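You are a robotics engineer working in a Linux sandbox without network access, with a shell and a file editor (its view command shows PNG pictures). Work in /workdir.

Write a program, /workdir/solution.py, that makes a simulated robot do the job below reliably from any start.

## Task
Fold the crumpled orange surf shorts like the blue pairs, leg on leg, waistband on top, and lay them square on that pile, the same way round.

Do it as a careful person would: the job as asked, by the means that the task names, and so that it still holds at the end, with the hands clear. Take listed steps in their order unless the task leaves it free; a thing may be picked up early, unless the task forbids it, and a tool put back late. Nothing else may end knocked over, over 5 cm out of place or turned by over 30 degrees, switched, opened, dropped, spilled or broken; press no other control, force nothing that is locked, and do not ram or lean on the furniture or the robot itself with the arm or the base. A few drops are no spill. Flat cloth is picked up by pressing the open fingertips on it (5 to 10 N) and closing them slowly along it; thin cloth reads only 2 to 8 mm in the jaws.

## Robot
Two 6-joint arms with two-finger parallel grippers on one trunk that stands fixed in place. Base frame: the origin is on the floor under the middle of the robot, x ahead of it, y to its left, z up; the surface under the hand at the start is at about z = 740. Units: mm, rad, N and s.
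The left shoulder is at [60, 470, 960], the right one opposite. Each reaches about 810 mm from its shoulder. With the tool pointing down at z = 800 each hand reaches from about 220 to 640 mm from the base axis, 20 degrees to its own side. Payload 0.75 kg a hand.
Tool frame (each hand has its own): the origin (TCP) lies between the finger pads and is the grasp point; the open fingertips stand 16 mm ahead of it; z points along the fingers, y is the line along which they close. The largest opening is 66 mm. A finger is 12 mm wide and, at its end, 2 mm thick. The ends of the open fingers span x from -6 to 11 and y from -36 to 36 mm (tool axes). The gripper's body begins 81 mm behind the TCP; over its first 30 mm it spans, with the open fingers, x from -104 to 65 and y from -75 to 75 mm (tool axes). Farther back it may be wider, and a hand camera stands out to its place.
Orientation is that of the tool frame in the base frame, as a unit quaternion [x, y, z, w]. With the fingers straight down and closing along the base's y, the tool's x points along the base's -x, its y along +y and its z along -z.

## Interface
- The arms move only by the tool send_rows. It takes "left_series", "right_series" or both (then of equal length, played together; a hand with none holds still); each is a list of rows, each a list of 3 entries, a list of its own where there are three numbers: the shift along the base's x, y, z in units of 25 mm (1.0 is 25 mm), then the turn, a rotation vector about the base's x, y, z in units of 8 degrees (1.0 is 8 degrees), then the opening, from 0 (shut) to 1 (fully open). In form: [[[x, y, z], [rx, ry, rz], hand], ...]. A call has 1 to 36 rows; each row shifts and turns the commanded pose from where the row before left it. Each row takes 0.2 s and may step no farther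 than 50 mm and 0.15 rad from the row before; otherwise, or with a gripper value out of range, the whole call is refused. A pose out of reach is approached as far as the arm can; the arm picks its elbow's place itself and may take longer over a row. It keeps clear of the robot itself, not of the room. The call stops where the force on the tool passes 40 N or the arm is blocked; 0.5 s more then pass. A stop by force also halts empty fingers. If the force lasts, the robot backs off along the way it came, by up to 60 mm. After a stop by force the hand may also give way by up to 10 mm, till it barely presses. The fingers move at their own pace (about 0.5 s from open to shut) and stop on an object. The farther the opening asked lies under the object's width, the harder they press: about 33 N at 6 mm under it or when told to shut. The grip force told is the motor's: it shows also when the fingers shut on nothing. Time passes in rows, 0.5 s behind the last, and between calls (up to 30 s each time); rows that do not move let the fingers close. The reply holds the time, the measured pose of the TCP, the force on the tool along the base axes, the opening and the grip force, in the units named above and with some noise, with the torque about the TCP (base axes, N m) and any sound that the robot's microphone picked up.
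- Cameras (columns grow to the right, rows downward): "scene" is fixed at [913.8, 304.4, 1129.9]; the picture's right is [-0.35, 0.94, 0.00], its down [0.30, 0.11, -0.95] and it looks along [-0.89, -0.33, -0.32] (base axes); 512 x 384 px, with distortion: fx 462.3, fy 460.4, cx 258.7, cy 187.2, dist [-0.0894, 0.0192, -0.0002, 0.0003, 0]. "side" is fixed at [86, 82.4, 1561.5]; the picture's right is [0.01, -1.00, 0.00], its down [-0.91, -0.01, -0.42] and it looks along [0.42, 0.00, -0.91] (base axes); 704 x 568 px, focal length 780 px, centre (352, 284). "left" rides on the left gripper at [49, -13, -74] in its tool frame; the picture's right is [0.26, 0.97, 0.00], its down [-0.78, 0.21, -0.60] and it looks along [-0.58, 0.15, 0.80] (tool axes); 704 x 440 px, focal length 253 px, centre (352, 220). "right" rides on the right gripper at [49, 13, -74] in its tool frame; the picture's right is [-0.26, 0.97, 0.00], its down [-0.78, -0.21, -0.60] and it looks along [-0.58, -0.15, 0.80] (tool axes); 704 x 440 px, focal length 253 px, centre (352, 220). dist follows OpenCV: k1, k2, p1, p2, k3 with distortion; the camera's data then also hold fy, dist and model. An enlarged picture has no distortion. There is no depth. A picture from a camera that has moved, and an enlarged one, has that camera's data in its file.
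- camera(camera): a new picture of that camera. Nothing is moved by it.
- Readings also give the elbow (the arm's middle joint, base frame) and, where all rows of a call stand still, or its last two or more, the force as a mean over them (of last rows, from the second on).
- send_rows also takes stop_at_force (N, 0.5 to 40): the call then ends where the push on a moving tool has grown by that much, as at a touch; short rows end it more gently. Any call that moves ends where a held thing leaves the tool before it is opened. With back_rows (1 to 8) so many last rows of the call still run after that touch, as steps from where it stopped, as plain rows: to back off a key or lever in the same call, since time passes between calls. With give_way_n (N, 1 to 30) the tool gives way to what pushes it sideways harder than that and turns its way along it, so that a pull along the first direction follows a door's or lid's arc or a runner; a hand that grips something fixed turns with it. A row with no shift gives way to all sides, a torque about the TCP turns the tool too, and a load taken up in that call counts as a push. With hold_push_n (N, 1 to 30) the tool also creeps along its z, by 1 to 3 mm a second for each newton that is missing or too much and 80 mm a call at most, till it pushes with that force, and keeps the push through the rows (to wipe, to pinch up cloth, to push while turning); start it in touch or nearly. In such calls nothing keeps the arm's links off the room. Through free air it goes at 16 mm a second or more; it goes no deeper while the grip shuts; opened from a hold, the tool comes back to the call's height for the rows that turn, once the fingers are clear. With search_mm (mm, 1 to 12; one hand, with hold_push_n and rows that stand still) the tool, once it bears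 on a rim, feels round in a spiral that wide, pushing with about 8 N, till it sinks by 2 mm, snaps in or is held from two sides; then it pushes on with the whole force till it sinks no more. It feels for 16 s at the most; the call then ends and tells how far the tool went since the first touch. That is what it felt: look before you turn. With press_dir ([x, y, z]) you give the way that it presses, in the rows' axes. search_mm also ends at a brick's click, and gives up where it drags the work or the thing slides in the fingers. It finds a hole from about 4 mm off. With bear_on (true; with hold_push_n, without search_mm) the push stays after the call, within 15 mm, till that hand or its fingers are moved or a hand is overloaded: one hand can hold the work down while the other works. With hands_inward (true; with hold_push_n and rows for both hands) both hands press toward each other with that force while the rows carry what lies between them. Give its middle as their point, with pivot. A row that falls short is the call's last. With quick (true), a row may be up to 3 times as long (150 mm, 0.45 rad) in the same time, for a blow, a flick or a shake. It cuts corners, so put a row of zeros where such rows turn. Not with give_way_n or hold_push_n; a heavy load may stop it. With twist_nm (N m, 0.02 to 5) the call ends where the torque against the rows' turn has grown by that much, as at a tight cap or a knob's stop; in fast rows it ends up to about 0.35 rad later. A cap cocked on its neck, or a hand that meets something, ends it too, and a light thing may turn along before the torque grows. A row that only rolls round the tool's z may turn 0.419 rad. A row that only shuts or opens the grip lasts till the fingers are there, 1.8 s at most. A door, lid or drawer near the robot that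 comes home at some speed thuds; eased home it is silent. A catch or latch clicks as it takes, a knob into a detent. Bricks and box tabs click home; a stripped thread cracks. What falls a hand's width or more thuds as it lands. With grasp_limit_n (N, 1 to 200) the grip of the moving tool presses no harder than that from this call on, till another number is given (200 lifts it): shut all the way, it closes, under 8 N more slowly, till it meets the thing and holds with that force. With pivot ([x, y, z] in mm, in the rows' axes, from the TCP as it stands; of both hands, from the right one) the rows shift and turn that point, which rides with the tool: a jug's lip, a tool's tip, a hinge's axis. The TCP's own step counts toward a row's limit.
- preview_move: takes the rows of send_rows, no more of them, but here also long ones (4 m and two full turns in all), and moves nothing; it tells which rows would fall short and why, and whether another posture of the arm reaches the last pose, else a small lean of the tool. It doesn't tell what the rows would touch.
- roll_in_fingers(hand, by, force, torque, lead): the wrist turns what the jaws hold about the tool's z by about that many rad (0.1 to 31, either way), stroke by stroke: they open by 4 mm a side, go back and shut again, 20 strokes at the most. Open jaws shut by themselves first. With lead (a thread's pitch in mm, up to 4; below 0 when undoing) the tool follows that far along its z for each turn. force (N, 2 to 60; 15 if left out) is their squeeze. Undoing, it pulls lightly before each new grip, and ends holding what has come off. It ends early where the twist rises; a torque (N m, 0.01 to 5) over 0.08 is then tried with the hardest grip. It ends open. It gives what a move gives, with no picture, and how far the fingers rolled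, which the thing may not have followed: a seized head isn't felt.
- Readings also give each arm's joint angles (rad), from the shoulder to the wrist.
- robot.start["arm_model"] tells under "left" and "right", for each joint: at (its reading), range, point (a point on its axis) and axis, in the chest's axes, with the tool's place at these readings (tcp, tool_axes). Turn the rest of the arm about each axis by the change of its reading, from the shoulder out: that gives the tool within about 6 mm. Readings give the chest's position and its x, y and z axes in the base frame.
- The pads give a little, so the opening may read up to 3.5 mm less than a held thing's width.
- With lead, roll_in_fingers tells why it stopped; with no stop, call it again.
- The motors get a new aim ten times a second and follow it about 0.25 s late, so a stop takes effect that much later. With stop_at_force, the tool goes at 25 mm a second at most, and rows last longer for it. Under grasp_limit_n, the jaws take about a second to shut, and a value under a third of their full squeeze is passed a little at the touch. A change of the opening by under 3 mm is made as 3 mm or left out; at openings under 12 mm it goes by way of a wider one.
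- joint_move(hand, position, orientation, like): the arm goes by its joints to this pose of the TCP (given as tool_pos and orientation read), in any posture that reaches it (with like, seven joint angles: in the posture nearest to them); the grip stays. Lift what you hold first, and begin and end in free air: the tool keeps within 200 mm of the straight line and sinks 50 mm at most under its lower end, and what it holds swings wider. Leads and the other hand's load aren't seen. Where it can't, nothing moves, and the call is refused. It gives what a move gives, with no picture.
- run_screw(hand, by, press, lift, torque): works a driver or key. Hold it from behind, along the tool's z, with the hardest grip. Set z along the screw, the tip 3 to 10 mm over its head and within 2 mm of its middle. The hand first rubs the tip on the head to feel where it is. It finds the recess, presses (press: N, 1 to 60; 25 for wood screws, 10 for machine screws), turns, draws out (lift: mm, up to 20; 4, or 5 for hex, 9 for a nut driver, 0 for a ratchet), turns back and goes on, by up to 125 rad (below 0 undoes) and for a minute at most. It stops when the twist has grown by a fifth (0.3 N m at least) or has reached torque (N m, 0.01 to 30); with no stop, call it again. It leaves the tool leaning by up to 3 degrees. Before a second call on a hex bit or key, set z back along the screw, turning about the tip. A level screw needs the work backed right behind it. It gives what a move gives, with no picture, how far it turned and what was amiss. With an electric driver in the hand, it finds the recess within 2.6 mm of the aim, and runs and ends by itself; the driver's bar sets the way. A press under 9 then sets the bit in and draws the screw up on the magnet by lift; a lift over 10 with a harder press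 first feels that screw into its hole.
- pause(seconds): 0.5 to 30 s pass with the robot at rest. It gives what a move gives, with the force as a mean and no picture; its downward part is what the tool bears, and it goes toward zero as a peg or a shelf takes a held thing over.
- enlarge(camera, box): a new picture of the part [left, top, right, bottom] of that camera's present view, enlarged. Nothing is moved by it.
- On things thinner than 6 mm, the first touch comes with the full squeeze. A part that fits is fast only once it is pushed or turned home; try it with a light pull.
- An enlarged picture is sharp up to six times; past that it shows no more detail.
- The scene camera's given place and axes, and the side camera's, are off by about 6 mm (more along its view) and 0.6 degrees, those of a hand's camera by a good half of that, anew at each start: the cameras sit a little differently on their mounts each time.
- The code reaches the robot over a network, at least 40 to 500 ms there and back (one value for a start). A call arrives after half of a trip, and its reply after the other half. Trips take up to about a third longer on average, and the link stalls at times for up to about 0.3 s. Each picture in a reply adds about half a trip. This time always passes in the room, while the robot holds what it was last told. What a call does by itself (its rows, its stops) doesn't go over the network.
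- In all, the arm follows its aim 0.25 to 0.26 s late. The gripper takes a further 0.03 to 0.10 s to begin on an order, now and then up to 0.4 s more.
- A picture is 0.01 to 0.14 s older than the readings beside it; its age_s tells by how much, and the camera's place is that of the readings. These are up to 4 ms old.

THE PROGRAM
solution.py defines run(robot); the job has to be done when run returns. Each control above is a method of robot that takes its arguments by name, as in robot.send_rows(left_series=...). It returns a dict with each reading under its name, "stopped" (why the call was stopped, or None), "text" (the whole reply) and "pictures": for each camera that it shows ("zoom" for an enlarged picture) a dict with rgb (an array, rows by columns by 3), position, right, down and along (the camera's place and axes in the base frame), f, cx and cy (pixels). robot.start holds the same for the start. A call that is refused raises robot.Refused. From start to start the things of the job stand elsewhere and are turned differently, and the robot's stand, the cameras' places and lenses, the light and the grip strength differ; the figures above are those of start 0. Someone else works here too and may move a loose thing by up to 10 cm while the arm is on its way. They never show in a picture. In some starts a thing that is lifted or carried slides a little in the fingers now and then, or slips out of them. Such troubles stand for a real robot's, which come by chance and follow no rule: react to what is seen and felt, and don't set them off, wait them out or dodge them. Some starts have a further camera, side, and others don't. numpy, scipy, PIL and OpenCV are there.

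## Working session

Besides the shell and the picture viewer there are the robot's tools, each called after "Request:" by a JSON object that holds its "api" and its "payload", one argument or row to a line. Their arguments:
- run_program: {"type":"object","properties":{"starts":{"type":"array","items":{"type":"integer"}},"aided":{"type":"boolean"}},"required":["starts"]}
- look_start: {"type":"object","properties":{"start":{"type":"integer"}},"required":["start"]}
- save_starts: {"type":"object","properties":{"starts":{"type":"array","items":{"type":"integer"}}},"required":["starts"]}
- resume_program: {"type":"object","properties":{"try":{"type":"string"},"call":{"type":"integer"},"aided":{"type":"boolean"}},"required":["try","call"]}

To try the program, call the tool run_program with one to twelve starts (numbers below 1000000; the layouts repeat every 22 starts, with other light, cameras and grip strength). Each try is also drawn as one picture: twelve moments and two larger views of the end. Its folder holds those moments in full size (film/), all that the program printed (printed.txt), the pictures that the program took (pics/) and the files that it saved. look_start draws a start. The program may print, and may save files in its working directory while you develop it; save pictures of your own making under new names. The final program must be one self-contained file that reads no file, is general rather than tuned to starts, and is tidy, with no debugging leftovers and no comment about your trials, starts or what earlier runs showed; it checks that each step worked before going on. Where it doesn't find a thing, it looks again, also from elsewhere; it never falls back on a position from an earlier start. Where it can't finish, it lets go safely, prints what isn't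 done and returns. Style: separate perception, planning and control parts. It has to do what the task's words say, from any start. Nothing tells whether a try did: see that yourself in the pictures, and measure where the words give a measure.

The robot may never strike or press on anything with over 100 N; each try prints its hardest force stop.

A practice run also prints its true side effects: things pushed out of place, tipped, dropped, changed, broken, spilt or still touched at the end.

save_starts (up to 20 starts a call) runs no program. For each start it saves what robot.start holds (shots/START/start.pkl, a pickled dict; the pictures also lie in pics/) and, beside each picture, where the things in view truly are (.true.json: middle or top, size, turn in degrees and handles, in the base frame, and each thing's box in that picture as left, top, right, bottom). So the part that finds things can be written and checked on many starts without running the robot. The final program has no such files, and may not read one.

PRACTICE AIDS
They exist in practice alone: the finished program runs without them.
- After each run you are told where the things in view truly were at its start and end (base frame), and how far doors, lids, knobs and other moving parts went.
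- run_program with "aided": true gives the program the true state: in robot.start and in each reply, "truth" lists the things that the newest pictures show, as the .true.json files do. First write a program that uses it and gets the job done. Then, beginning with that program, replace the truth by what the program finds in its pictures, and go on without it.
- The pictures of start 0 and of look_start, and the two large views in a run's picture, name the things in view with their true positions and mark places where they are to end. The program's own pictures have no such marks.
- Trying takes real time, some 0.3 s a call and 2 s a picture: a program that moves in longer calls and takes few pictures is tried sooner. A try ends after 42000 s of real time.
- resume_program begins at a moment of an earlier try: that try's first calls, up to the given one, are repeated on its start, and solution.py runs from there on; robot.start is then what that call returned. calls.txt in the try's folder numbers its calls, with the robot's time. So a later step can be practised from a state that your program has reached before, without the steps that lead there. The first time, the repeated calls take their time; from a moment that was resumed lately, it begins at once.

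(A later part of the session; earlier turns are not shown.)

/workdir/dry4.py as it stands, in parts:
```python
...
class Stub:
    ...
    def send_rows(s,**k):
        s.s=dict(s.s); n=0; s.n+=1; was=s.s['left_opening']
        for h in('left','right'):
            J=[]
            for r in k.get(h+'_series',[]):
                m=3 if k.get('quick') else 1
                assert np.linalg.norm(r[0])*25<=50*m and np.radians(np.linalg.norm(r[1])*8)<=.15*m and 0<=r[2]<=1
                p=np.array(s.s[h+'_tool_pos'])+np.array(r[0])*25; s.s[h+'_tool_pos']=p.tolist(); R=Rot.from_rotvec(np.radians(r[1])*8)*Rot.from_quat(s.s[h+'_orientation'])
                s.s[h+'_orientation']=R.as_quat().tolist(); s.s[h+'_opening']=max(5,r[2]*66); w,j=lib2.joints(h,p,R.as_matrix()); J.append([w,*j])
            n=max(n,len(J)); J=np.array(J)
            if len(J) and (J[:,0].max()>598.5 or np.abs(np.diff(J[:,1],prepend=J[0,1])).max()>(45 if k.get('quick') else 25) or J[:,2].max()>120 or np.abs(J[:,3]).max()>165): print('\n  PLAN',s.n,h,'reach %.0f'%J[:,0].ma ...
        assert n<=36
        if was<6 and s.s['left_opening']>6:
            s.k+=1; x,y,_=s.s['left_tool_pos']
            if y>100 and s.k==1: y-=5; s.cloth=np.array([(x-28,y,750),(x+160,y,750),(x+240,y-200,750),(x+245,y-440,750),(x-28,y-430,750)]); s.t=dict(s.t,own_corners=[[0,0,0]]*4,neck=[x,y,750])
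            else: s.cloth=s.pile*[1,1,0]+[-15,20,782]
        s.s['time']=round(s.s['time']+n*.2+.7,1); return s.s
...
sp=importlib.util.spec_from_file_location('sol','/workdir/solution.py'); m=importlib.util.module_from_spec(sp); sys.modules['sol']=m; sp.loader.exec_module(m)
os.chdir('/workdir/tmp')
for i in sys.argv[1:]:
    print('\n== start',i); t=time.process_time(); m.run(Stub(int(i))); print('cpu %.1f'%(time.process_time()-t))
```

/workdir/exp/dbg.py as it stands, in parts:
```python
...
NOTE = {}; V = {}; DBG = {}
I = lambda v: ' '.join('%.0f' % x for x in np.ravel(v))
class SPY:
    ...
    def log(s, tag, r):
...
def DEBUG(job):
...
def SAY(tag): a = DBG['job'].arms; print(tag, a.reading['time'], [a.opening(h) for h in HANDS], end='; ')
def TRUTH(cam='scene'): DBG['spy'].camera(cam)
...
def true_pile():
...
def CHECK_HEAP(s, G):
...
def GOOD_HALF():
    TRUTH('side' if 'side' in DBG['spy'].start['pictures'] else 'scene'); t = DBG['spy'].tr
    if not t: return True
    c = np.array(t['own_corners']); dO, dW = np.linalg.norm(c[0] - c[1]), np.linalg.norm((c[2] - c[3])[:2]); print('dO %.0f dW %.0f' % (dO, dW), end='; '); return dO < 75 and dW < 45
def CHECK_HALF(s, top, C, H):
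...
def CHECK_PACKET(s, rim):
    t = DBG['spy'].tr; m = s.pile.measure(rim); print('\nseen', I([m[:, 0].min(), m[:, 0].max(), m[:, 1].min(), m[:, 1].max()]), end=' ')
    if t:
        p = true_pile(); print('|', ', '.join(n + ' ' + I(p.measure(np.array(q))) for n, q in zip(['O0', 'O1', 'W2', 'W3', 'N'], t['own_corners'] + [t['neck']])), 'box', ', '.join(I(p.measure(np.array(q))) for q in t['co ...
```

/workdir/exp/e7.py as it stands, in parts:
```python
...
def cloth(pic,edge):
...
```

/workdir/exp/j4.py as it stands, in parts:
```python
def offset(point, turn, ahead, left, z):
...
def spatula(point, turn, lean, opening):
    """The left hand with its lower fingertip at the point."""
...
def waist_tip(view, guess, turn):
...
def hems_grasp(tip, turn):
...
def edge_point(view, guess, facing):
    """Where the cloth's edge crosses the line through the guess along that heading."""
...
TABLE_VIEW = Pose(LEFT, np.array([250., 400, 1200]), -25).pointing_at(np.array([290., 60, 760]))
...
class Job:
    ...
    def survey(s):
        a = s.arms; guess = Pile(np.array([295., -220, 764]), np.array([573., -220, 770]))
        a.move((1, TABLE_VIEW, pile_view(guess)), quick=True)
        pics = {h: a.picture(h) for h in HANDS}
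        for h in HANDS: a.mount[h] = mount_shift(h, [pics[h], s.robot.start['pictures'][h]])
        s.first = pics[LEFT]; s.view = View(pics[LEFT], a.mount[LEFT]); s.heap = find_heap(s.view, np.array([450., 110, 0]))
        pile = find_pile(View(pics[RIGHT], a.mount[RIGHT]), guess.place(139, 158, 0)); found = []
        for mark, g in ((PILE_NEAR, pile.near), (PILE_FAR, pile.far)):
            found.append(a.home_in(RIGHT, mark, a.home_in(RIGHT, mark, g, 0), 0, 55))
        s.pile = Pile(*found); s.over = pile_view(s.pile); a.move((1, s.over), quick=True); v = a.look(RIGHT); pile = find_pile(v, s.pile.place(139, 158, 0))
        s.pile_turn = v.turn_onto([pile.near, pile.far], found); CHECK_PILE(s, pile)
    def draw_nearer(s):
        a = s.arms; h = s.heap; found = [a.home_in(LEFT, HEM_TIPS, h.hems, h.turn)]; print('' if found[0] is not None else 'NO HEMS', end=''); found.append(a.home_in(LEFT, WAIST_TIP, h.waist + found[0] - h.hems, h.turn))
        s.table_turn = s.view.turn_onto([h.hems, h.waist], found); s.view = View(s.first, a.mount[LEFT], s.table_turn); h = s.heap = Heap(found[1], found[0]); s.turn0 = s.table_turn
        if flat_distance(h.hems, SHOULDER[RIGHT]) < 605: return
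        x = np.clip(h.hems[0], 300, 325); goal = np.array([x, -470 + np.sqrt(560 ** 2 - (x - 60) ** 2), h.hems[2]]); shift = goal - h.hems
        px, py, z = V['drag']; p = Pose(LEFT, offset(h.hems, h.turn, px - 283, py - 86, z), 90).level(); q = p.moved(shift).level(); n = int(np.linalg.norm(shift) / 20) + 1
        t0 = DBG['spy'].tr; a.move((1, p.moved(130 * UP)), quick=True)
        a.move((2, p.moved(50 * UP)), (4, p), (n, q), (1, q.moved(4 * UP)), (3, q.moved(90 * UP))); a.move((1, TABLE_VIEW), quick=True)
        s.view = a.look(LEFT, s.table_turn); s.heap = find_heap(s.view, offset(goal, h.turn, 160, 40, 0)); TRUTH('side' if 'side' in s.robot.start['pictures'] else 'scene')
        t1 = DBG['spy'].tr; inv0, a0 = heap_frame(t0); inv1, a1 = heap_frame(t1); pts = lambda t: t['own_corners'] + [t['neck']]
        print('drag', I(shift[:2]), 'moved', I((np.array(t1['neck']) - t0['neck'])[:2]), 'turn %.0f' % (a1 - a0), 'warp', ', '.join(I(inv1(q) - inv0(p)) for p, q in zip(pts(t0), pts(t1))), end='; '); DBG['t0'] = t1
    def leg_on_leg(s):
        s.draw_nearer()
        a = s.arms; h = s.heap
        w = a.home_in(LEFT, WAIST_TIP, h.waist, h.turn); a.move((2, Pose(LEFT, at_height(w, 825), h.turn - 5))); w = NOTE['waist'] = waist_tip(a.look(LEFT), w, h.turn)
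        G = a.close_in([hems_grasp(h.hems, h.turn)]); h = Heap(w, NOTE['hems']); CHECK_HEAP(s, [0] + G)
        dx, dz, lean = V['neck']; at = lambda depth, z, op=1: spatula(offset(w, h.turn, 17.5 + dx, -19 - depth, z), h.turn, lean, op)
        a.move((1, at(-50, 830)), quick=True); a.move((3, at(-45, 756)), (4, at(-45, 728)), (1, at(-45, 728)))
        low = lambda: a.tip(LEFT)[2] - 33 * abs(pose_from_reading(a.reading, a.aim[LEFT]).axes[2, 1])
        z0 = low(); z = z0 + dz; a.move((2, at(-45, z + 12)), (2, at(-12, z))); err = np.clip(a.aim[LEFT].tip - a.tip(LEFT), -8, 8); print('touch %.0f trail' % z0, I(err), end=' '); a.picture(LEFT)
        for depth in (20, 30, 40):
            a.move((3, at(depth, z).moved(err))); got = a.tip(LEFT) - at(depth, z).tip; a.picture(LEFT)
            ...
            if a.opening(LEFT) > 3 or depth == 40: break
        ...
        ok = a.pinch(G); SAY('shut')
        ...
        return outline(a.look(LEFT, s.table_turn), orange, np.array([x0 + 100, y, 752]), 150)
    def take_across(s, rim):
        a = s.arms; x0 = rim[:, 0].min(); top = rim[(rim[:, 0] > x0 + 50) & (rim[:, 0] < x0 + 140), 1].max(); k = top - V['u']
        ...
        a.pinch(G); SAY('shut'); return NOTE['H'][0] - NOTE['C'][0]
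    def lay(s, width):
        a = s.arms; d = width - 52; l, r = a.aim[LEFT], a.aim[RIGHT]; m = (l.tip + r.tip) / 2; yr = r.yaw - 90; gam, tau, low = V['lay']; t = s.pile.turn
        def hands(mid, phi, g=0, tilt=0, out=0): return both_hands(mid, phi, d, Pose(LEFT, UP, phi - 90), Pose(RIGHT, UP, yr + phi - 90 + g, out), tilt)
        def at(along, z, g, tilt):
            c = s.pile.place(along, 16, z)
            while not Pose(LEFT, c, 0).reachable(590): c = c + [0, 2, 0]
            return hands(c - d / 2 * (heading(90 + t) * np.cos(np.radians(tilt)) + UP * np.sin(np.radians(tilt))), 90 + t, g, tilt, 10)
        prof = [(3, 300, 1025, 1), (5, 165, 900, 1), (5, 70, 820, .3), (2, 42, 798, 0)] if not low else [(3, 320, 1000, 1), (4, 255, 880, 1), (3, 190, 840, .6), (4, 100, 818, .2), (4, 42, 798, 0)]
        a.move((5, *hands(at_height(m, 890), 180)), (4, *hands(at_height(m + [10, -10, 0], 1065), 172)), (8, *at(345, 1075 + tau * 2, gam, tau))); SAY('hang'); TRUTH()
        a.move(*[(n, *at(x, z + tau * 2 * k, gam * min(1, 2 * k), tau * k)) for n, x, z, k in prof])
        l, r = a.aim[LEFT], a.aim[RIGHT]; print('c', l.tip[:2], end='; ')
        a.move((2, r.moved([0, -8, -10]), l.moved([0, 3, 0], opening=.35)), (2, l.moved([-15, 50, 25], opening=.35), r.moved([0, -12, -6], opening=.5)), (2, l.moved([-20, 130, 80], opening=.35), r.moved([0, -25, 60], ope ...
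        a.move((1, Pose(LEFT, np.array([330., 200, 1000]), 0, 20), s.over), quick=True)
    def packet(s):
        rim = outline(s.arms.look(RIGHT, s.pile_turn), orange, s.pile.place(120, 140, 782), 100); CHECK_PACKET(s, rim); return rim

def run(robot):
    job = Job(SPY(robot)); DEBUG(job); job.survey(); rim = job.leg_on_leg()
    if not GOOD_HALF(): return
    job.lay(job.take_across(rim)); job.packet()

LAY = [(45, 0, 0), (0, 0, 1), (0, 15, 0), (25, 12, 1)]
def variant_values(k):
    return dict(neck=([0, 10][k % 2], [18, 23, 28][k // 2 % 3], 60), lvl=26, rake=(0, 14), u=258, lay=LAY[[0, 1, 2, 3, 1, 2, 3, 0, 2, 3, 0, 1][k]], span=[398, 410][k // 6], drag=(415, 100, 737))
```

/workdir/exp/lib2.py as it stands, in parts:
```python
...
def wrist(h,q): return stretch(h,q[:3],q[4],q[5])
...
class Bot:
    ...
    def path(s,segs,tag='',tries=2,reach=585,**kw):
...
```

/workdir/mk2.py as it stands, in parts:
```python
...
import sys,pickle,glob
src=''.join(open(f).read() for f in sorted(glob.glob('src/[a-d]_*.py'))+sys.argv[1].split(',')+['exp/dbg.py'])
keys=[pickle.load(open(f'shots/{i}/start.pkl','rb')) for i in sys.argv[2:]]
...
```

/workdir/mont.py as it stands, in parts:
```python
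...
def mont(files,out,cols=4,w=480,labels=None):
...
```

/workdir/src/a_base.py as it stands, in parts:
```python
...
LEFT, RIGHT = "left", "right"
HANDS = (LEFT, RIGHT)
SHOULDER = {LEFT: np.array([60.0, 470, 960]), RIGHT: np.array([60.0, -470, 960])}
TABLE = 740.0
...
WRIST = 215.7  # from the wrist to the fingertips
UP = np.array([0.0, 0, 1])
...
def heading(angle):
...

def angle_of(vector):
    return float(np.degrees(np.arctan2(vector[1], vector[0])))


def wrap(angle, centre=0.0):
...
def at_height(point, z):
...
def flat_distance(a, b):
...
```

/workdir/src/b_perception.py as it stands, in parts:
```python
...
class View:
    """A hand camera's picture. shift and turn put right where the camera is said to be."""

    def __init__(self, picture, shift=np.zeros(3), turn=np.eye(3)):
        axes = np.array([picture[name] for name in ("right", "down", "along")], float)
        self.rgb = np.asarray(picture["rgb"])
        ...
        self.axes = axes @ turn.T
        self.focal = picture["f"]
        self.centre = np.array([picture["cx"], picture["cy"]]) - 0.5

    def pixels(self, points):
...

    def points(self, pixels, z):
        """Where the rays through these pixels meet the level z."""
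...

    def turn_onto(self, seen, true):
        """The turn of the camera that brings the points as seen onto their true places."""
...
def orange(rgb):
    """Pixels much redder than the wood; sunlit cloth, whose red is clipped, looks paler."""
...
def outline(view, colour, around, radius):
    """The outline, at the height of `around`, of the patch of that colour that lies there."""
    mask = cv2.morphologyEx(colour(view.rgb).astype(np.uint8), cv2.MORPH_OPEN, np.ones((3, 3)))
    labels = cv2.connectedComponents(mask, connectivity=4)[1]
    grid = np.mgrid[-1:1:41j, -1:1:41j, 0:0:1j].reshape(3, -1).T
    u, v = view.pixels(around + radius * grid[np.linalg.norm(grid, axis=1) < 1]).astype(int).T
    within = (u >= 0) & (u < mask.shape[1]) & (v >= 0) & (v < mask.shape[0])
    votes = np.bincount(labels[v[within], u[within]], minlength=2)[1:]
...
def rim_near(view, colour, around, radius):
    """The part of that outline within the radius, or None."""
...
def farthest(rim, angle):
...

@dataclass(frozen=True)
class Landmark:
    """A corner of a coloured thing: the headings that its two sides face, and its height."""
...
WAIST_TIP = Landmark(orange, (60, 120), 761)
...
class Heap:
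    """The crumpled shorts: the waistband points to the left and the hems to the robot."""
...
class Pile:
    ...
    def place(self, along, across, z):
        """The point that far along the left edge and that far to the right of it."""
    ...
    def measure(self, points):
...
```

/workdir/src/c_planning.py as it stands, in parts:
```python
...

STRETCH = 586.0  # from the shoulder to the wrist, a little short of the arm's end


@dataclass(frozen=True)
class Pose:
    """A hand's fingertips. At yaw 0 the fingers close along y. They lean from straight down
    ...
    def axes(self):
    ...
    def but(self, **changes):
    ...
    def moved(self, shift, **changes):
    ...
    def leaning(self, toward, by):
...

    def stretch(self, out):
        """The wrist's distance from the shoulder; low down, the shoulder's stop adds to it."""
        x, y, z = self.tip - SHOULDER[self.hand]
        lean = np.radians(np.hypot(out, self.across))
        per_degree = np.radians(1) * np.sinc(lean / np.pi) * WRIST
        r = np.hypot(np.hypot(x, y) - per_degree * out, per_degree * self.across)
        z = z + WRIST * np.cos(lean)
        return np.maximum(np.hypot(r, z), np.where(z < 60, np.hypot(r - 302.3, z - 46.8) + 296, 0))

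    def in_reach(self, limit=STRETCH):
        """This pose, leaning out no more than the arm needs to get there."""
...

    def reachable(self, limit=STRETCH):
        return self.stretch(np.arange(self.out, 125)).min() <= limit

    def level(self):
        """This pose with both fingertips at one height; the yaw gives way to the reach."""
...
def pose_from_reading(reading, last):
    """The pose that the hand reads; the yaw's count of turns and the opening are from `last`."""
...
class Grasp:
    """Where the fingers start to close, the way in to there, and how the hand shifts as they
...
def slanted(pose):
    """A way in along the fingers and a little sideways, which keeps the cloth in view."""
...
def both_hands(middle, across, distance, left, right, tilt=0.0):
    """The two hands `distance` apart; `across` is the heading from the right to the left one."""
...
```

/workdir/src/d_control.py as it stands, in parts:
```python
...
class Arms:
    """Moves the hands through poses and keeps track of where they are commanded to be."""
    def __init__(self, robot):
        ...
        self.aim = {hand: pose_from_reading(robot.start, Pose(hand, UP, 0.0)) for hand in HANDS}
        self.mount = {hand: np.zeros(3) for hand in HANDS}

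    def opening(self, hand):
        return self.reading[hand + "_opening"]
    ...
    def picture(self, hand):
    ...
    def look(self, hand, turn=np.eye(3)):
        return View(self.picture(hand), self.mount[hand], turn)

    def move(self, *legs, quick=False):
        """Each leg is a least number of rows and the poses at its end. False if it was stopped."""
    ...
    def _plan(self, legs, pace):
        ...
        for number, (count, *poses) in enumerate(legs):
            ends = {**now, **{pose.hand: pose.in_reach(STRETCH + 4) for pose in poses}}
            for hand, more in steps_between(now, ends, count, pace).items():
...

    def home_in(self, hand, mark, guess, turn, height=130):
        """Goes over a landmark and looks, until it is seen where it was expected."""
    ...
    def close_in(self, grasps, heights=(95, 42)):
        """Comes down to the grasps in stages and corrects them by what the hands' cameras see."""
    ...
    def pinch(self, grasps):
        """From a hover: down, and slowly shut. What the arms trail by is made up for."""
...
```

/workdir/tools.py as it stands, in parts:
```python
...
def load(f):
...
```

View /workdir/tmp/a2.png

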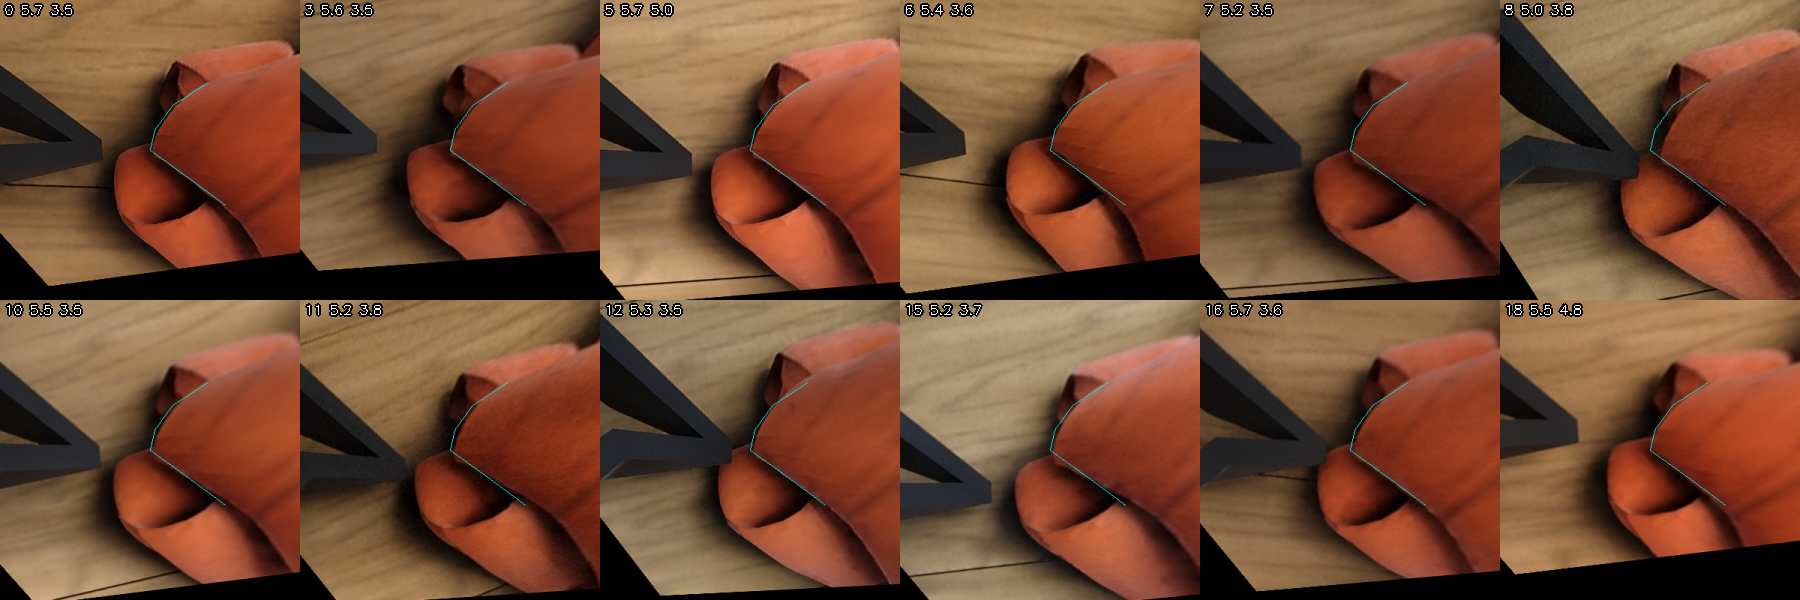

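```bash
cd /workdir && cat > tmp/chroma.py <<'E'
import sys; sys.path.insert(0,'/workdir')
from tools import *
exec(open('src/a_base.py').read()+open('src/b_perception.py').read())
for R in sorted(glob.glob('runs/015_start*'))+sorted(glob.glob('runs/017_start*'))[:4]+['runs/014_start19','runs/014_start20','runs/014_start14']:
    out=[]
    for h in ('left','right'):
        C=[];Fl=[]
        for f in sorted(glob.glob(R+f'/pics/*{h}.png'))[1:9]:
            v=View(load(f)); m=cv2.erode(orange(v.rgb).astype(np.uint8),np.ones((5,5)))>0; yy,xx=np.nonzero(m)
            if not len(xx): continue
            P=v.points(np.c_[xx,yy].astype(float),750); c=v.rgb[yy,xx].astype(float)+1
            on=(P[:,0]>310)&(P[:,0]<620)&(P[:,1]>-100)&(P[:,1]<350); off=(P[:,0]<215)
            if on.sum()>500: C.append(np.median(c[on][:,1]/c[on][:,0]))
            if off.sum()>500: Fl.append(np.median(c[off][:,1]/c[off][:,0]))
        out.append('%s cloth %.2f-%.2f floor %s'%(h,min(C or [0]),max(C or [0]),'%.2f-%.2f'%(min(Fl),max(Fl)) if Fl else '-'))
    print(R[5:],*out)
E
python tmp/chroma.py; cat runs/015_start13/printed.txt | cut -c1-400; python - <<'E'
import sys; sys.path.insert(0,'/workdir')
from tools import *
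F=sorted(glob.glob('/workdir/runs/015_start13/pics/*left.png'))[1:7]; mont(F,'/workdir/tmp/a2.png',3,560)
E
```

```text
015_start0 left cloth 0.40-0.48 floor 0.49-0.49 right cloth 0.43-0.48 floor 0.48-0.48
015_start11 left cloth 0.36-0.51 floor 0.57-0.57 right cloth 0.48-0.50 floor 0.61-0.61
015_start12 left cloth 0.39-0.56 floor 0.60-0.61 right cloth 0.50-0.60 floor -
015_start13 left cloth 0.42-0.48 floor 0.47-0.50 right cloth 0.43-0.50 floor -
015_start14 left cloth 0.44-0.51 floor 0.53-0.65 right cloth 0.41-0.49 floor -
015_start15 left cloth 0.44-0.60 floor 0.65-0.66 right cloth 0.45-0.58 floor -
015_start16 left cloth 0.38-0.51 floor 0.53-0.53 right cloth 0.45-0.50 floor 0.59-0.59
015_start2 left cloth 0.36-0.53 floor 0.50-0.51 right cloth 0.37-0.60 floor -
015_start3 left cloth 0.46-0.51 floor 0.54-0.66 right cloth 0.44-0.51 floor -
015_start4 left cloth 0.39-0.51 floor 0.53-0.53 right cloth 0.44-0.50 floor -
015_start5 left cloth 0.43-0.54 floor 0.58-0.60 right cloth 0.45-0.48 floor -
015_start7 left cloth 0.36-0.51 floor 0.56-0.56 right cloth 0.46-0.52 floor -
017_start0 left cloth 0.39-0.50 floor 0.49-0.49 right cloth 0.42-0.48 floor 0.48-0.48
017_start10 left cloth 0.45-0.55 floor 0.55-0.55 right cloth 0.53-0.60 floor -
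017_start11 left cloth 0.41-0.50 floor 0.57-0.57 right cloth 0.48-0.50 floor 0.61-0.61
017_start12 left cloth 0.47-0.56 floor 0.61-0.61 right cloth 0.50-0.60 floor -
014_start19 left cloth 0.47-0.54 floor 0.63-0.64 right cloth 0.46-0.54 floor 0.62-0.62
014_start20 left cloth 0.45-0.51 floor 0.53-0.55 right cloth 0.44-0.49 floor -
014_start14 left cloth 0.00-0.00 floor - right cloth 0.00-0.00 floor -
variant 10; pile err 8 9 , 2 -1 cam 2; Traceback (most recent call last):
  File "<frozen runpy>", line 203, in _run_module_as_main
  File "<frozen runpy>", line 88, in _run_code
  File "solution.py", line 610, in run
    job = Job(SPY(robot)); DEBUG(job); job.survey(); rim = job.leg_on_leg()
                                                           ~~~~~~~~~~~~~~^^
  File "solution.py", line 575, in leg_on_leg
    s.draw_nearer()
    ~~~~~~~~~~~~~^^
  File "solution.py", line 565, in draw_nearer
    s.table_turn = s.view.turn_onto([h.hems, h.waist], found); s.view = View(s.first, a.mount[LEFT], s.table_turn); h = s.heap = Heap(found[1], found[0]); s.turn0 = s.table_turn
                   ~~~~~~~~~~~~~~~~^^^^^^^^^^^^^^^^^^^^^^^^^^
  File "solution.py", line 83, in turn_onto
    rays = [np.asarray(points) - self.position for points in (true, seen)]
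            ~~~~~~~~~~^^^^^^^^
ValueError: setting an array element with a sequence. The requested array has an inhomogeneous shape after 1 dimensions. The detected shape was (2,) + inhomogeneous part.
```

View /workdir/tmp/a2.png

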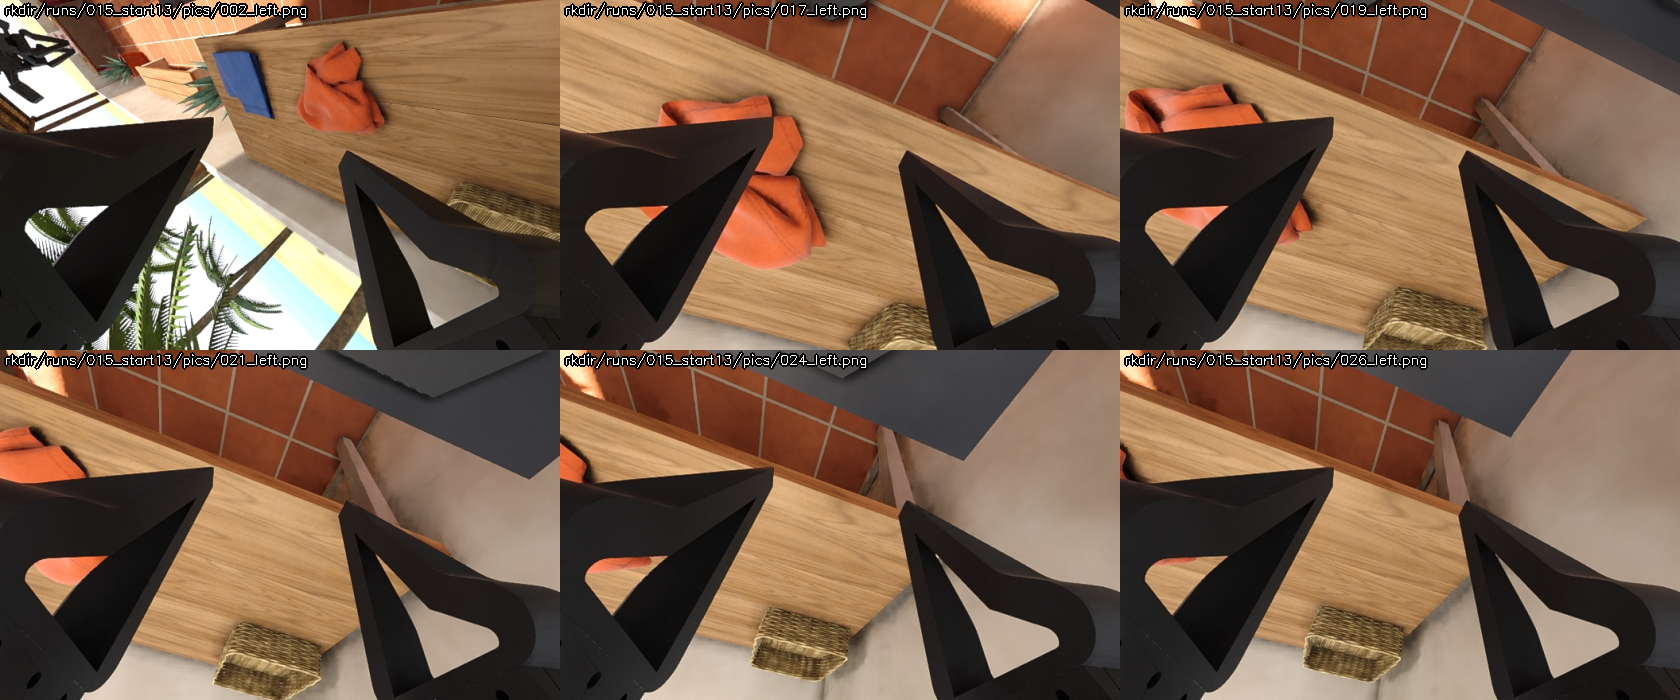

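```bash
cd /workdir && python - <<'E'
import re
p='src/b_perception.py'; s=open(p).read()
s=s.replace('''    """A hand camera's picture. shift and turn put right where the camera is said to be."""

    def __init__(self, picture, shift=np.zeros(3), turn=np.eye(3)):
''','''    """A hand camera's picture. shift and turn put right where the camera is said to be; what
    shows nearer to the robot than x = edge is not on the table."""

    def __init__(self, picture, shift=np.zeros(3), turn=np.eye(3), edge=-np.inf):
''').replace('''        self.focal = picture["f"]
''','''        self.edge = edge
        self.focal = picture["f"]
''').replace('''    def turn_onto(self''','''    def patches(self, colour, z):
        """Labels the patches of that colour on the table; the floor tiles are orange too."""
        mask = cv2.morphologyEx(colour(self.rgb).astype(np.uint8), cv2.MORPH_OPEN, np.ones((3, 3)))
        v, u = np.nonzero(mask)
        mask[v, u] = self.points(np.c_[u, v], z)[:, 0] > self.edge
        return cv2.connectedComponents(mask, connectivity=4)[1]

    def turn_onto(self''')
s=s.replace('''    mask = cv2.morphologyEx(colour(view.rgb).astype(np.uint8), cv2.MORPH_OPEN, np.ones((3, 3)))
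    labels = cv2.connectedComponents(mask, connectivity=4)[1]
''','''    labels = view.patches(colour, around[2])
''').replace("(u < mask.shape[1]) & (v >= 0) & (v < mask.shape[0])","(u < labels.shape[1]) & (v >= 0) & (v < labels.shape[0])")
s=s.replace('''@dataclass(frozen=True)
class Pile:''','''# The corner where the waistband is doubled over, seen from above in the heap's own axes: the
# fold, the tip and the band's upper edge; and some points around it that have to be cloth.
BAND_CORNER = np.array([(-22, -30), (-11, -15), (0, 0), (8, -2), (18, -9), (27, -23)], float)
BAND_CLOTH = np.array([(0, -5), (0, -15), (12, -15), (-8, -17), (-28, 5), (-15, 5)], float)
BAND_HEIGHT = 33.0


def find_band_corner(view, guess, turn, reach):
    """Fits that corner to the picture's edges, within reach of the guess and at its height."""
    margin, count = 80, 4 * reach + 1  # in cells of half a millimetre
    steps = np.arange(-2 * reach - margin, 2 * reach + margin + 1) / 2
    places = guess + np.stack(np.meshgrid(steps, steps, indexing="ij"), -1) @ axes_at(turn)
    plan = cv2.remap(view.rgb, view.pixels(places).astype(np.float32), None, cv2.INTER_LINEAR,
                     borderMode=cv2.BORDER_REPLICATE)
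    light = cv2.GaussianBlur(np.log(plan + 20.0), (0, 0), 1.2)
    slope = np.stack(np.gradient(light, axis=(0, 1)), -1)

    def mean_at(values, points):
        cells = np.round(2 * points + margin).astype(int)
        return np.mean([values[i:i + count, j:j + count] for i, j in cells], axis=0)

    score = 0.0
    for a, b in zip(BAND_CORNER, BAND_CORNER[1:]):
        normal = np.array([a[1] - b[1], b[0] - a[0]]) / flat_distance(a, b)
        contrast = np.minimum(np.linalg.norm(slope @ normal, axis=2), 0.08)
        score += flat_distance(a, b) * mean_at(contrast, np.linspace(a, b, 15))
    score *= mean_at(orange(plan), BAND_CLOTH) ** 2
    i, j = np.unravel_index(score.argmax(), score.shape)
    return places[i + margin, j + margin] if score.max() > 3 else None


@dataclass(frozen=True)
class Pile:''')
open(p,'w').write(s)
p='src/a_base.py'; s=open(p).read()
s=s.replace('''def angle_of(''','''def axes_at(turn):
    """Ahead and to the left, for a thing that is turned by that much."""
    return np.array([heading(turn), heading(turn + 90)])


def angle_of(''')
open(p,'w').write(s)
p='src/c_planning.py'; s=open(p).read()
s=s.replace('''STRETCH = 586.0  # from the shoulder to the wrist, a little short of the arm's end
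''','''STRETCH = 586.0  # from the shoulder to the wrist, a little short of the arm's end
FULL_STRETCH = 594.0
LEAST_BEND = 10.0  # of the wrist; when it is straight, the forearm spins
''')
s=s.replace('''    def stretch(self, out):
        """The wrist's distance from the shoulder; low down, the shoulder's stop adds to it."""
        x, y, z = self.tip - SHOULDER[self.hand]
        lean = np.radians(np.hypot(out, self.across))
        per_degree = np.radians(1) * np.sinc(lean / np.pi) * WRIST
        r = np.hypot(np.hypot(x, y) - per_degree * out, per_degree * self.across)
        z = z + WRIST * np.cos(lean)
''','''    def wrist(self, out):
        """How far out from the shoulder and how far above it the wrist is at that lean."""
        x, y, z = self.tip - SHOULDER[self.hand]
        lean = np.radians(np.hypot(out, self.across))
        per_degree = np.radians(1) * np.sinc(lean / np.pi) * WRIST
        r = np.hypot(np.hypot(x, y) - per_degree * out, per_degree * self.across)
        return r, z + WRIST * np.cos(lean)

    def stretch(self, out):
        """The wrist's distance from the shoulder; low down, the shoulder's stop adds to it."""
        r, z = self.wrist(out)
''')
s=s.replace('''    def reachable(self, limit=STRETCH):
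        return self.stretch(np.arange(self.out, 125)).min() <= limit
''','''    def reachable(self):
        pose = self.in_reach(FULL_STRETCH)
        r, z = pose.wrist(pose.out)
        forearm = np.degrees(np.arctan2(z, r) - np.arccos(min(np.hypot(r, z) / 606, 1)))
        return pose.stretch(pose.out) <= FULL_STRETCH and forearm + 90 - pose.out >= LEAST_BEND
''')
open(p,'w').write(s)
p='src/d_control.py'; s=open(p).read()
s=s.replace('''        self.mount = {hand: np.zeros(3) for hand in HANDS}
''','''        self.mount = {hand: np.zeros(3) for hand in HANDS}
        self.table_edge = -np.inf
''').replace("return View(self.picture(hand), self.mount[hand], turn)","return View(self.picture(hand), self.mount[hand], turn, self.table_edge)")
s=s.replace("pose.in_reach(STRETCH + 4)","pose.in_reach(FULL_STRETCH)")
s=s.replace('''    def home_in(self''','''    def lowest(self, hand):
        """The height of the lower fingertip, as read."""
        pose = pose_from_reading(self.reading, self.aim[hand])
        return pose.tip[2] - self.opening(hand) / 2 * abs(pose.axes[2, 1])

    def feel_table(self, pose):
        """Steps down from the pose till the hand stays behind; the height that it reads there."""
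        self.move((3, pose))
        heights = [self.lowest(pose.hand)]
        for step in range(1, 10):
            self.move((1, pose.moved(-7 * step * UP)))
            heights.append(self.lowest(pose.hand))
            if heights[-2] - heights[-1] < 3 and heights[-1] < TABLE + 20:
                NOTE['touch'] = heights
                return (heights[-2] + heights[-1]) / 2
        return None

    def creep(self, poses, lag=np.zeros(3)):
        """Through the poses and exactly to the last; returns how far the aim has to lead."""
        for pose in poses[:-1]:
            self.move((2, pose.moved(lag)))
            lag = lag + np.clip(pose.tip - self.tip(pose.hand), -7, 7)
        for _ in range(8):
            self.move((2, poses[-1].moved(lag)))
            error = poses[-1].tip - self.tip(poses[-1].hand)
            off = np.abs(error) > [2.2, 3, 1.6]
            if not off.any():
                break
            lag = lag + off * np.sign(error) * np.clip(np.abs(error), 3, 8)
        return lag

    def home_in(self''')
open(p,'w').write(s)

s=open('exp/j4.py').read()
s=s.replace("s.pile = Pile(*found); s.over","s.pile = Pile(*found); a.table_edge = s.pile.near[0] - 60; s.over")
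a=s.index("    def leg_on_leg(s):"); b=s.index("    def take_across")
s=s[:a]+'''    def take_waist(s, w, turn):
        a = s.arms; dx, depth, h = V['neck']; tip = offset(w, turn, 3, -19, 773)
        at = lambda d, z, op=1: spatula(offset(tip, turn, dx, -d, z), turn, 55, op)
        a.move((1, at(-45, 835)), quick=True); a.move((3, at(-32, 782))); view = a.look(LEFT)
        first = tip; tip = find_band_corner(view, tip, turn, 35)
        z0 = a.feel_table(at(-32, 757)); print('touch', ' '.join('%.1f' % z for z in NOTE['touch']), end='; ')
        tip = find_band_corner(view, at_height(tip, z0 + BAND_HEIGHT), turn, 25); z = z0 + h; t0 = a.reading['time']
        lag = a.creep([at(-30, z - 14), at(-24, z - 7), at(-18, z - 3), at(-12, z)])
        second = tip; tip = find_band_corner(a.look(LEFT), tip, turn, 15); print('nose', I((second - first)[:2]), ',', I((tip - second)[:2]), end='; ')
        lag = a.creep([at(-6, z)], lag); print('lag', I(lag), 'dt %.0f' % (a.reading['time'] - t0), end='; ')
        for d in (depth, depth + 9):
            a.move((2, at(d / 2, z).moved(lag)), (2, at(d, z + 2).moved(lag))); got = (a.tip(LEFT) - at(d, z).tip); a.picture(LEFT)
            a.move((2, at(d, z + 7, .4).moved(lag)), (2, at(d, z + 13, 0).moved(lag)), (1, at(d, z + 14, 0).moved(lag))); print('| d', d, '(' + I(got) + ')', a.opening(LEFT), end=' '); a.picture(LEFT)
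            if a.opening(LEFT) > 1.2 or d > depth: break
            a.move((2, at(d, z + 2).moved(lag)))
    def leg_on_leg(s):
        s.draw_nearer()
        a = s.arms; h = s.heap
        w = waist_tip(s.view, h.waist, h.turn) if False else a.home_in(LEFT, WAIST_TIP, h.waist, h.turn); NOTE['waist'] = w
        G = a.close_in([hems_grasp(h.hems, h.turn)]); h = Heap(w, NOTE['hems']); CHECK_HEAP(s, [0] + G)
        s.take_waist(w, h.turn)
        a.pinch(G); SAY('shut')
        x0 = s.pile.near[0] + 20; yr = max(-200, s.pile.near[1] - 5); l, r = a.aim[LEFT], a.aim[RIGHT]; over = 25 * (yr < s.pile.near[1] + 30); y = yr + V['span'] / 2
        def at(x, z, yaw, lean, span=V['span']):
            p, q = both_hands(np.array([x0 + x, y, z]), 90, span, Pose(LEFT, UP, yaw), Pose(RIGHT, UP, 85)); return p.leaning(-90, lean), q.moved(over * UP)
        a.move((4, l.moved(90 * UP), r.moved(110 * UP)), (1, *at(250, 1150, -90, 45, 400)), (3, *at(340, 1090, -90, 45)), (3, *at(313, 990, -90, 45)), (7, *at(73, 815, -70, 45)), (4, *at(0, 760, -45, 45))); SAY('held')
        l, r = a.aim[LEFT], a.aim[RIGHT]
        a.move((1, l.moved(4 * UP, opening=.35), r.moved(2 * UP, opening=.6)), (2, l.moved([0, 25, 15], opening=.35), r.moved(8 * UP, opening=.6)), (2, l.moved([0, 60, 80], opening=.35), r.moved(90 * UP, opening=.6)))
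        a.move((1, TABLE_VIEW, Pose(RIGHT, np.array([330., -330, 980]), 60)), quick=True)
        return outline(a.look(LEFT, s.table_turn), orange, np.array([x0 + 100, y, 752]), 150)
'''+s[b:]
a=s.index("    def lay(s, width):")
s=s[:a]+'''    def lay(s, width):
        a = s.arms; d = width - V['d']; l, r = a.aim[LEFT], a.aim[RIGHT]; m = (l.tip + r.tip) / 2; yr = r.yaw - 90; t = s.pile.turn; d0 = flat_distance(l.tip, r.tip)
        def hands(mid, phi, out=0, d=d): return both_hands(mid, phi, d, Pose(LEFT, UP, phi - 90), Pose(RIGHT, UP, yr + phi - 90, out))
        def at(along, z, psi):
            c = s.pile.place(along, 14, z)
            while not Pose(LEFT, c, 0).reachable(): c = c + [0, 2, 0]
            return hands(c - d / 2 * heading(90 + t + psi), 90 + t + psi, 10)
        prof = [(2, 230, 1000, -8), (5, 130, 890, -8), (4, 62, 818, -4), (2, 38, 798, 0)]
        a.move((5, *hands(at_height(m, 890), 180, d=d0)), (4, *hands(at_height(m + [10, -10, 0], 1065), 172, d=d0)), (8, *at(315, 1062, -5)), (2, *at(305, 1035, -8))); SAY('hang'); TRUTH(); print('dist %.0f/%.0f' % (flat_distance(a.tip(LEFT), a.tip(RIGHT)), d), end='; ')
        a.move(*[(n, *at(x, z, psi)) for n, x, z, psi in prof]); SAY('down')
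        l, r = a.aim[LEFT], a.aim[RIGHT]; print('c', I(s.pile.measure(l.tip)), 'h', I(s.pile.measure(r.tip)), end='; ')
        h = r.but(tip=s.pile.place(38, max(250, s.pile.measure(r.tip)[1] + 5), 792)); l = l.but(out=0)
        a.move((2, l.moved([0, 3, 0], opening=.35)), (2, l.moved([-15, 45, 25], opening=.35)), (2, l.moved([-20, 130, 80], opening=.35), r), (3, h), (2, h.moved([0, -4, -4], opening=.5)), (2, h.moved([0, -20, 60], opening=.5)))
        a.move((1, Pose(LEFT, np.array([330., 200, 1000]), 0, 20), s.over), quick=True)
    def packet(s):
        rim = outline(s.arms.look(RIGHT, s.pile_turn), orange, s.pile.place(120, 140, 782), 100); CHECK_PACKET(s, rim); return rim
    def tug(s, name, guess, facing, goal, swing=0):
        a = s.arms
        def grasp(p):
            n = heading(facing); pose = Pose(RIGHT, at_height(p - 14 * n, V['tz']), facing + 90, opening=.7).level()
            def correct(view):
                if name == 'O': rim = rim_near(view, orange, at_height(guess, 783), 45); seen = None if rim is None else farthest(rim, facing)
                else: seen = edge_point(view, at_height(p, 783), facing)
                NOTE['tug'] = seen; return None if seen is None else grasp(seen)
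            return Grasp(pose, slanted(pose), -12 * n, correct)
        G = a.close_in([grasp(guess)])
        if G is None: print('no', name, end='; '); return
        a.pinch(G); print('\\n ', name, I(s.pile.measure(NOTE['tug'])), 'grip', a.opening(RIGHT), end=' '); p = a.aim[RIGHT]
        q = p.but(tip=at_height(goal - 24 * heading(facing + swing), 783), yaw=p.yaw + swing); n = int(flat_distance(p.tip, q.tip) / 15) + 2
        a.move((2, p.but(tip=at_height(p.tip, 800))), (n, q.moved(17 * UP)), (2, q)); print(a.opening(RIGHT), end=' ')
        a.move((2, q.moved(5 * heading(facing + swing), opening=.45)), (2, q.moved(25 * heading(facing + swing) + 50 * UP, opening=.45))); a.move((1, s.over), quick=True); s.packet()
    def correct(s):
        T = lambda: [np.array(q) for q in DBG['spy'].tr['own_corners'] + [DBG['spy'].tr['neck']]]; P = s.pile; t = P.turn
        o = max(T()[:2], key=lambda q: q @ heading(-55)); s.tug('O', o, t - 55, P.place(195, 305, 0))
        for name, share, across in V['tugs']:
            c = T(); w = (c[2] + c[3]) / 2; n = c[4]; skew = wrap(angle_of(n - w) - 90 - t)
            s.tug(name, n + share * (w - n), t + skew, P.place(276, across, 0), -skew)

def run(robot):
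    job = Job(SPY(robot)); DEBUG(job); job.survey(); rim = job.leg_on_leg()
    if not GOOD_HALF(): return
    job.lay(job.take_across(rim)); job.packet(); job.correct()

def variant_values(k):
    return dict(neck=([3, 9][k % 2], [14, 20][k // 2 % 2], [24, 28, 26][k // 4]), lvl=26, rake=(0, 14), u=240, span=[415, 430, 445][k % 3], d=[52, 40, 28][(k + k // 3) % 3], drag=(415, 100, 737), tz=763,
                tugs=[[('W', .85, 158), ('N', .15, 28)], [('M', .5, 93)]][(k + k // 2) % 2])
'''
s=s.replace("w = waist_tip(s.view, h.waist, h.turn) if False else a.home_in","w = a.home_in").replace("< 605: return","< 622: return")
s=s.replace("s.view = View(s.first, a.mount[LEFT], s.table_turn)","s.view = View(s.first, a.mount[LEFT], s.table_turn, a.table_edge)")
open('exp/j5.py','w').write(s)
s=open('exp/dbg.py').read()
s=s.replace("print('\\nseen', I(","print('\\nseen' if not DBG.get('seen') else 'seen', I(").replace("    if t:\n        p = true_pile(); print('|'","    DBG['seen'] = 1\n    if t:\n        p = true_pile(); print('|'").replace("'box', ', '.join(I(p.measure(np.array(q))) for q in t['corners']), ","")
s=s.replace("return dO < 75 and dW < 45","return dO < 75 and dW < 75")
open('exp/dbg.py','w').write(s)
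s=open('dry4.py').read()
s=s.replace("or J[:,2].max()>120","or J[:,2].max()>120 or J[:,2].min()<8")
s=s.replace("            n=max(n,len(J))","            if h=='left' and J:\n                R=Rot.from_quat(s.s['left_orientation']).as_matrix(); s.sunk=getattr(s,'sunk',0); p=np.array(s.s['left_tool_pos'])\n            n=max(n,len(J))")
open('dry4.py','w').write(s)
E
grep -n "sunk" dry4.py | head; python - <<'E'
s=open('/workdir/dry4.py').read()
a=s.index("            if h=='left' and J:"); b=s.index("            n=max(n,len(J))"); s=s[:a]+s[b:]
s=s.replace("os.chdir('/workdir/tmp')","os.chdir('/workdir/tmp')\nm.find_band_corner=lambda v,g,t,r:g\ndef feel(s,p): s.move((3,p)); s.move((3,p.moved([0,0,-25]))); m.NOTE['touch']=[740]; return 740\nm.Arms.feel_table=feel")
s=s.replace("else: s.cloth=s.pile*[1,1,0]+[-15,20,782]","else: s.cloth=s.pile*[1,1,0]+[-15,20,782]; c=s.cloth.tolist(); s.t=dict(s.t,own_corners=[c[4],c[4],c[2],c[2]],neck=c[1])")
open('/workdir/dry4.py','w').write(s)
E
cd /workdir && python mk2.py exp/j5.py 0 3 5 6 7 8 10 11 12 15 17 18 && python dry4.py 0 5 17 13 20 2>&1 | cut -c1-900
```

```text
25:                R=Rot.from_quat(s.s['left_orientation']).as_matrix(); s.sunk=getattr(s,'sunk',0); p=np.array(s.s['left_tool_pos'])

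== start 0
variant 0; pile err -0 4 , -1 -0 cam 2; heap turn err -0 wide 8 -3 , 5 -3 close 8 -3 , -4 -1 lean 7 -9; touch 740.0; nose 0 0 , 0 0; lag 0 0 0 dt 6; | d 14 (0 0 2) 5 shut 37.3 [5, 5]; held 44.4 [5, 5]; dO 0 dW 0; top err 2 CH 290 555 43; CH 286.0 548.0; shut 56.1 [5, 5]; hang 62.0 [5, 5]; dist 210/210; down 65.8 [5, 5]; c 38 -2 h 38 208; 
seen -18 268 -21 298 | O0 183 297, O1 183 297, W2 263 168, W3 263 168, N 266 -17 top 825 t 71.3; 
  O 183 298 grip 5 5 seen -18 268 -21 298 | O0 183 297, O1 183 297, W2 263 168, W3 263 168, N 266 -17 top 825 t 83.39999999999999; 
  W 264 140 grip 5 5 seen -18 268 -21 298 | O0 183 297, O1 183 297, W2 263 168, W3 263 168, N 266 -17 top 825 t 95.7; 
  N 264 10 grip 5 5 seen -18 268 -21 298 | O0 183 297, O1 183 297, W2 263 168, W3 263 168, N 266 -17 top 825 t 108.0; cpu 1.3

== start 5
variant 2; pile err 7 -1 , 7 -5 cam 2; heap turn err -1 wide 4 -0 , 1 0 close 3 -0 , 5 -3 lean 0 -0; touch 740.0; nose 0 0 , 0 0; lag -0 -0 -0 dt 6; | d 20 (0 0 2) 5 shut 37.1 [5, 5]; held 44.2 [5, 5]; dO 0 dW 0; top err 3 CH 292 557 74; 
  PLAN 28 right reach 555 q4 [0. 0. 0.] q5 7.0 9.0 q6 -0.0 -0.0
CH 292.0 569.0; shut 55.9 [5, 5]; hang 61.8 [5, 5]; dist 250/250; down 65.6 [5, 5]; c 38 -8 h 38 242; seen -16 268 -19 298 | O0 183 297, O1 183 297, W2 263 168, W3 263 168, N 266 -17 top 825 t 71.1; 
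  O 183 292 grip 5 5 seen -16 268 -19 298 | O0 183 297, O1 183 297, W2 263 168, W3 263 168, N 266 -17 top 825 t 83.2; 
  M 260 70 grip 5 5 seen -16 268 -19 298 | O0 183 297, O1 183 297, W2 263 168, W3 263 168, N 266 -17 top 825 t 95.5; cpu 1.3

== start 17
variant 10; pile err 1 1 , -0 -4 cam 2; heap turn err -1 wide 5 -3 , 2 -3 close 5 -3 , -2 -3 lean 13 -22; touch 740.0; nose 0 0 , 0 0; lag 0 0 0 dt 6; | d 20 (0 0 2) 5 shut 37.7 [5, 5]; held 44.8 [5, 5]; dO 0 dW 0; top err 0 CH 286 555 99; CH 288.0 549.0; shut 56.5 [5, 5]; hang 62.4 [5, 5]; dist 222/222; down 66.0 [5, 5]; c 38 14 h 38 236; seen -19 269 -19 300 | O0 183 297, O1 183 297, W2 263 168, W3 263 168, N 266 -17 top 825 t 71.1; 
  O 185 296 grip 5 5 seen -19 269 -19 300 | O0 183 297, O1 183 297, W2 263 168, W3 263 168, N 266 -17 top 825 t 83.0; 
  M 266 72 grip 5 5 seen -19 269 -19 300 | O0 183 297, O1 183 297, W2 263 168, W3 263 168, N 266 -17 top 825 t 95.3; cpu 1.2

== start 13
variant 3; pile err 4 1 , 4 -3 cam 2; drag -11 -142 moved 0 0 turn 0 warp 0 0, 0 0, 0 0, 0 0, 0 0; heap turn err -1 wide 4 -0 , -1 -0 close 3 -1 , 1 -1 lean 43 0; touch 740.0; nose 0 0 , 0 0; lag 0 0 0 dt 6; | d 20 (0 0 2) 5 shut 47.4 [5, 5]; held 55.1 [5, 5]; dO 0 dW 0; top err 4 CH 339 605 45; CH 339.0 612.0; shut 67.0 [5, 5]; hang 72.9 [5, 5]; dist 234/234; down 76.7 [5, 5]; c 38 14 h 38 248; seen -18 270 -19 300 | O0 183 297, O1 183 297, W2 263 168, W3 263 168, N 266 -17 top 825 t 82.0; 
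  O 184 295 grip 5 5 seen -18 270 -19 300 | O0 183 297, O1 183 297, W2 263 168, W3 263 168, N 266 -17 top 825 t 94.1; 
  W 262 137 grip 5 5 seen -18 270 -19 300 | O0 183 297, O1 183 297, W2 263 168, W3 263 168, N 266 -17 top 825 t 106.39999999999999; 
  N 262 7 grip 5 5 seen -18 270 -19 300 | O0 183 297, O1 183 297, W2 263 168, W3 263 168, N 266 -17 top 825 t 118.7; cpu 1.4

== start 20
variant 0; pile err 8 -4 , 8 -9 cam 2; drag 14 -187 moved 0 0 turn 0 warp 0 0, 0 0, 0 0, 0 0, 0 0; 
  PLAN 13 right reach 492 q4 [-8. -7. -6. -6. -5. -0. -0.] q5 6.0 89.0 q6 -72.0 -47.0

  PLAN 14 right reach 528 q4 [-0. -0. -0.] q5 6.0 6.0 q6 -73.0 -72.0
heap turn err -1 wide 3 -1 , -2 -3 close 2 -2 , 6 -7 lean 51 0; touch 740.0; nose 0 0 , 0 0; lag 0 -0 -0 dt 6; | d 14 (0 0 2) 5 
  PLAN 26 right reach 576 q4 [-0. -0. -0. -0. -0. -0. -0. -0. -0. -0.] q5 7.0 12.0 q6 -74.0 -73.0
shut 47.6 [5, 5]; held 55.1 [5, 5]; dO 0 dW 0; top err 2 CH 291 559 81; 
  PLAN 30 right reach 523 q4 [0. 0. 0. 0. 0. 0. 0. 0. 0. 0.] q5 7.0 68.0 q6 -0.0 27.0
CH 293.0 575.0; shut 66.8 [5, 5]; hang 72.7 [5, 5]; dist 230/230; down 76.5 [5, 5]; c 38 14 h 38 244; seen -17 266 -20 292 | O0 183 297, O1 183 297, W2 263 168, W3 263 168, N 266 -17 top 825 t 81.8; 
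  O 186 292 grip 5 5 seen -17 266 -20 292 | O0 183 297, O1 183 297, W2 263 168, W3 263 168, N 266 -17 top 825 t 93.89999999999999; 
  W 263 132 grip 5 5 seen -17 266 -20 292 | O0 183 297, O1 183 297, W2 263 168, W3 263 168, N 266 -17 top 825 t 106.39999999999999; 
  N 264 2 grip 5 5 seen -17 266 -20 292 | O0 183 297, O1 183 297, W2 263 168, W3 263 168, N 266 -17 top 825 t 118.7; cpu 1.4
```

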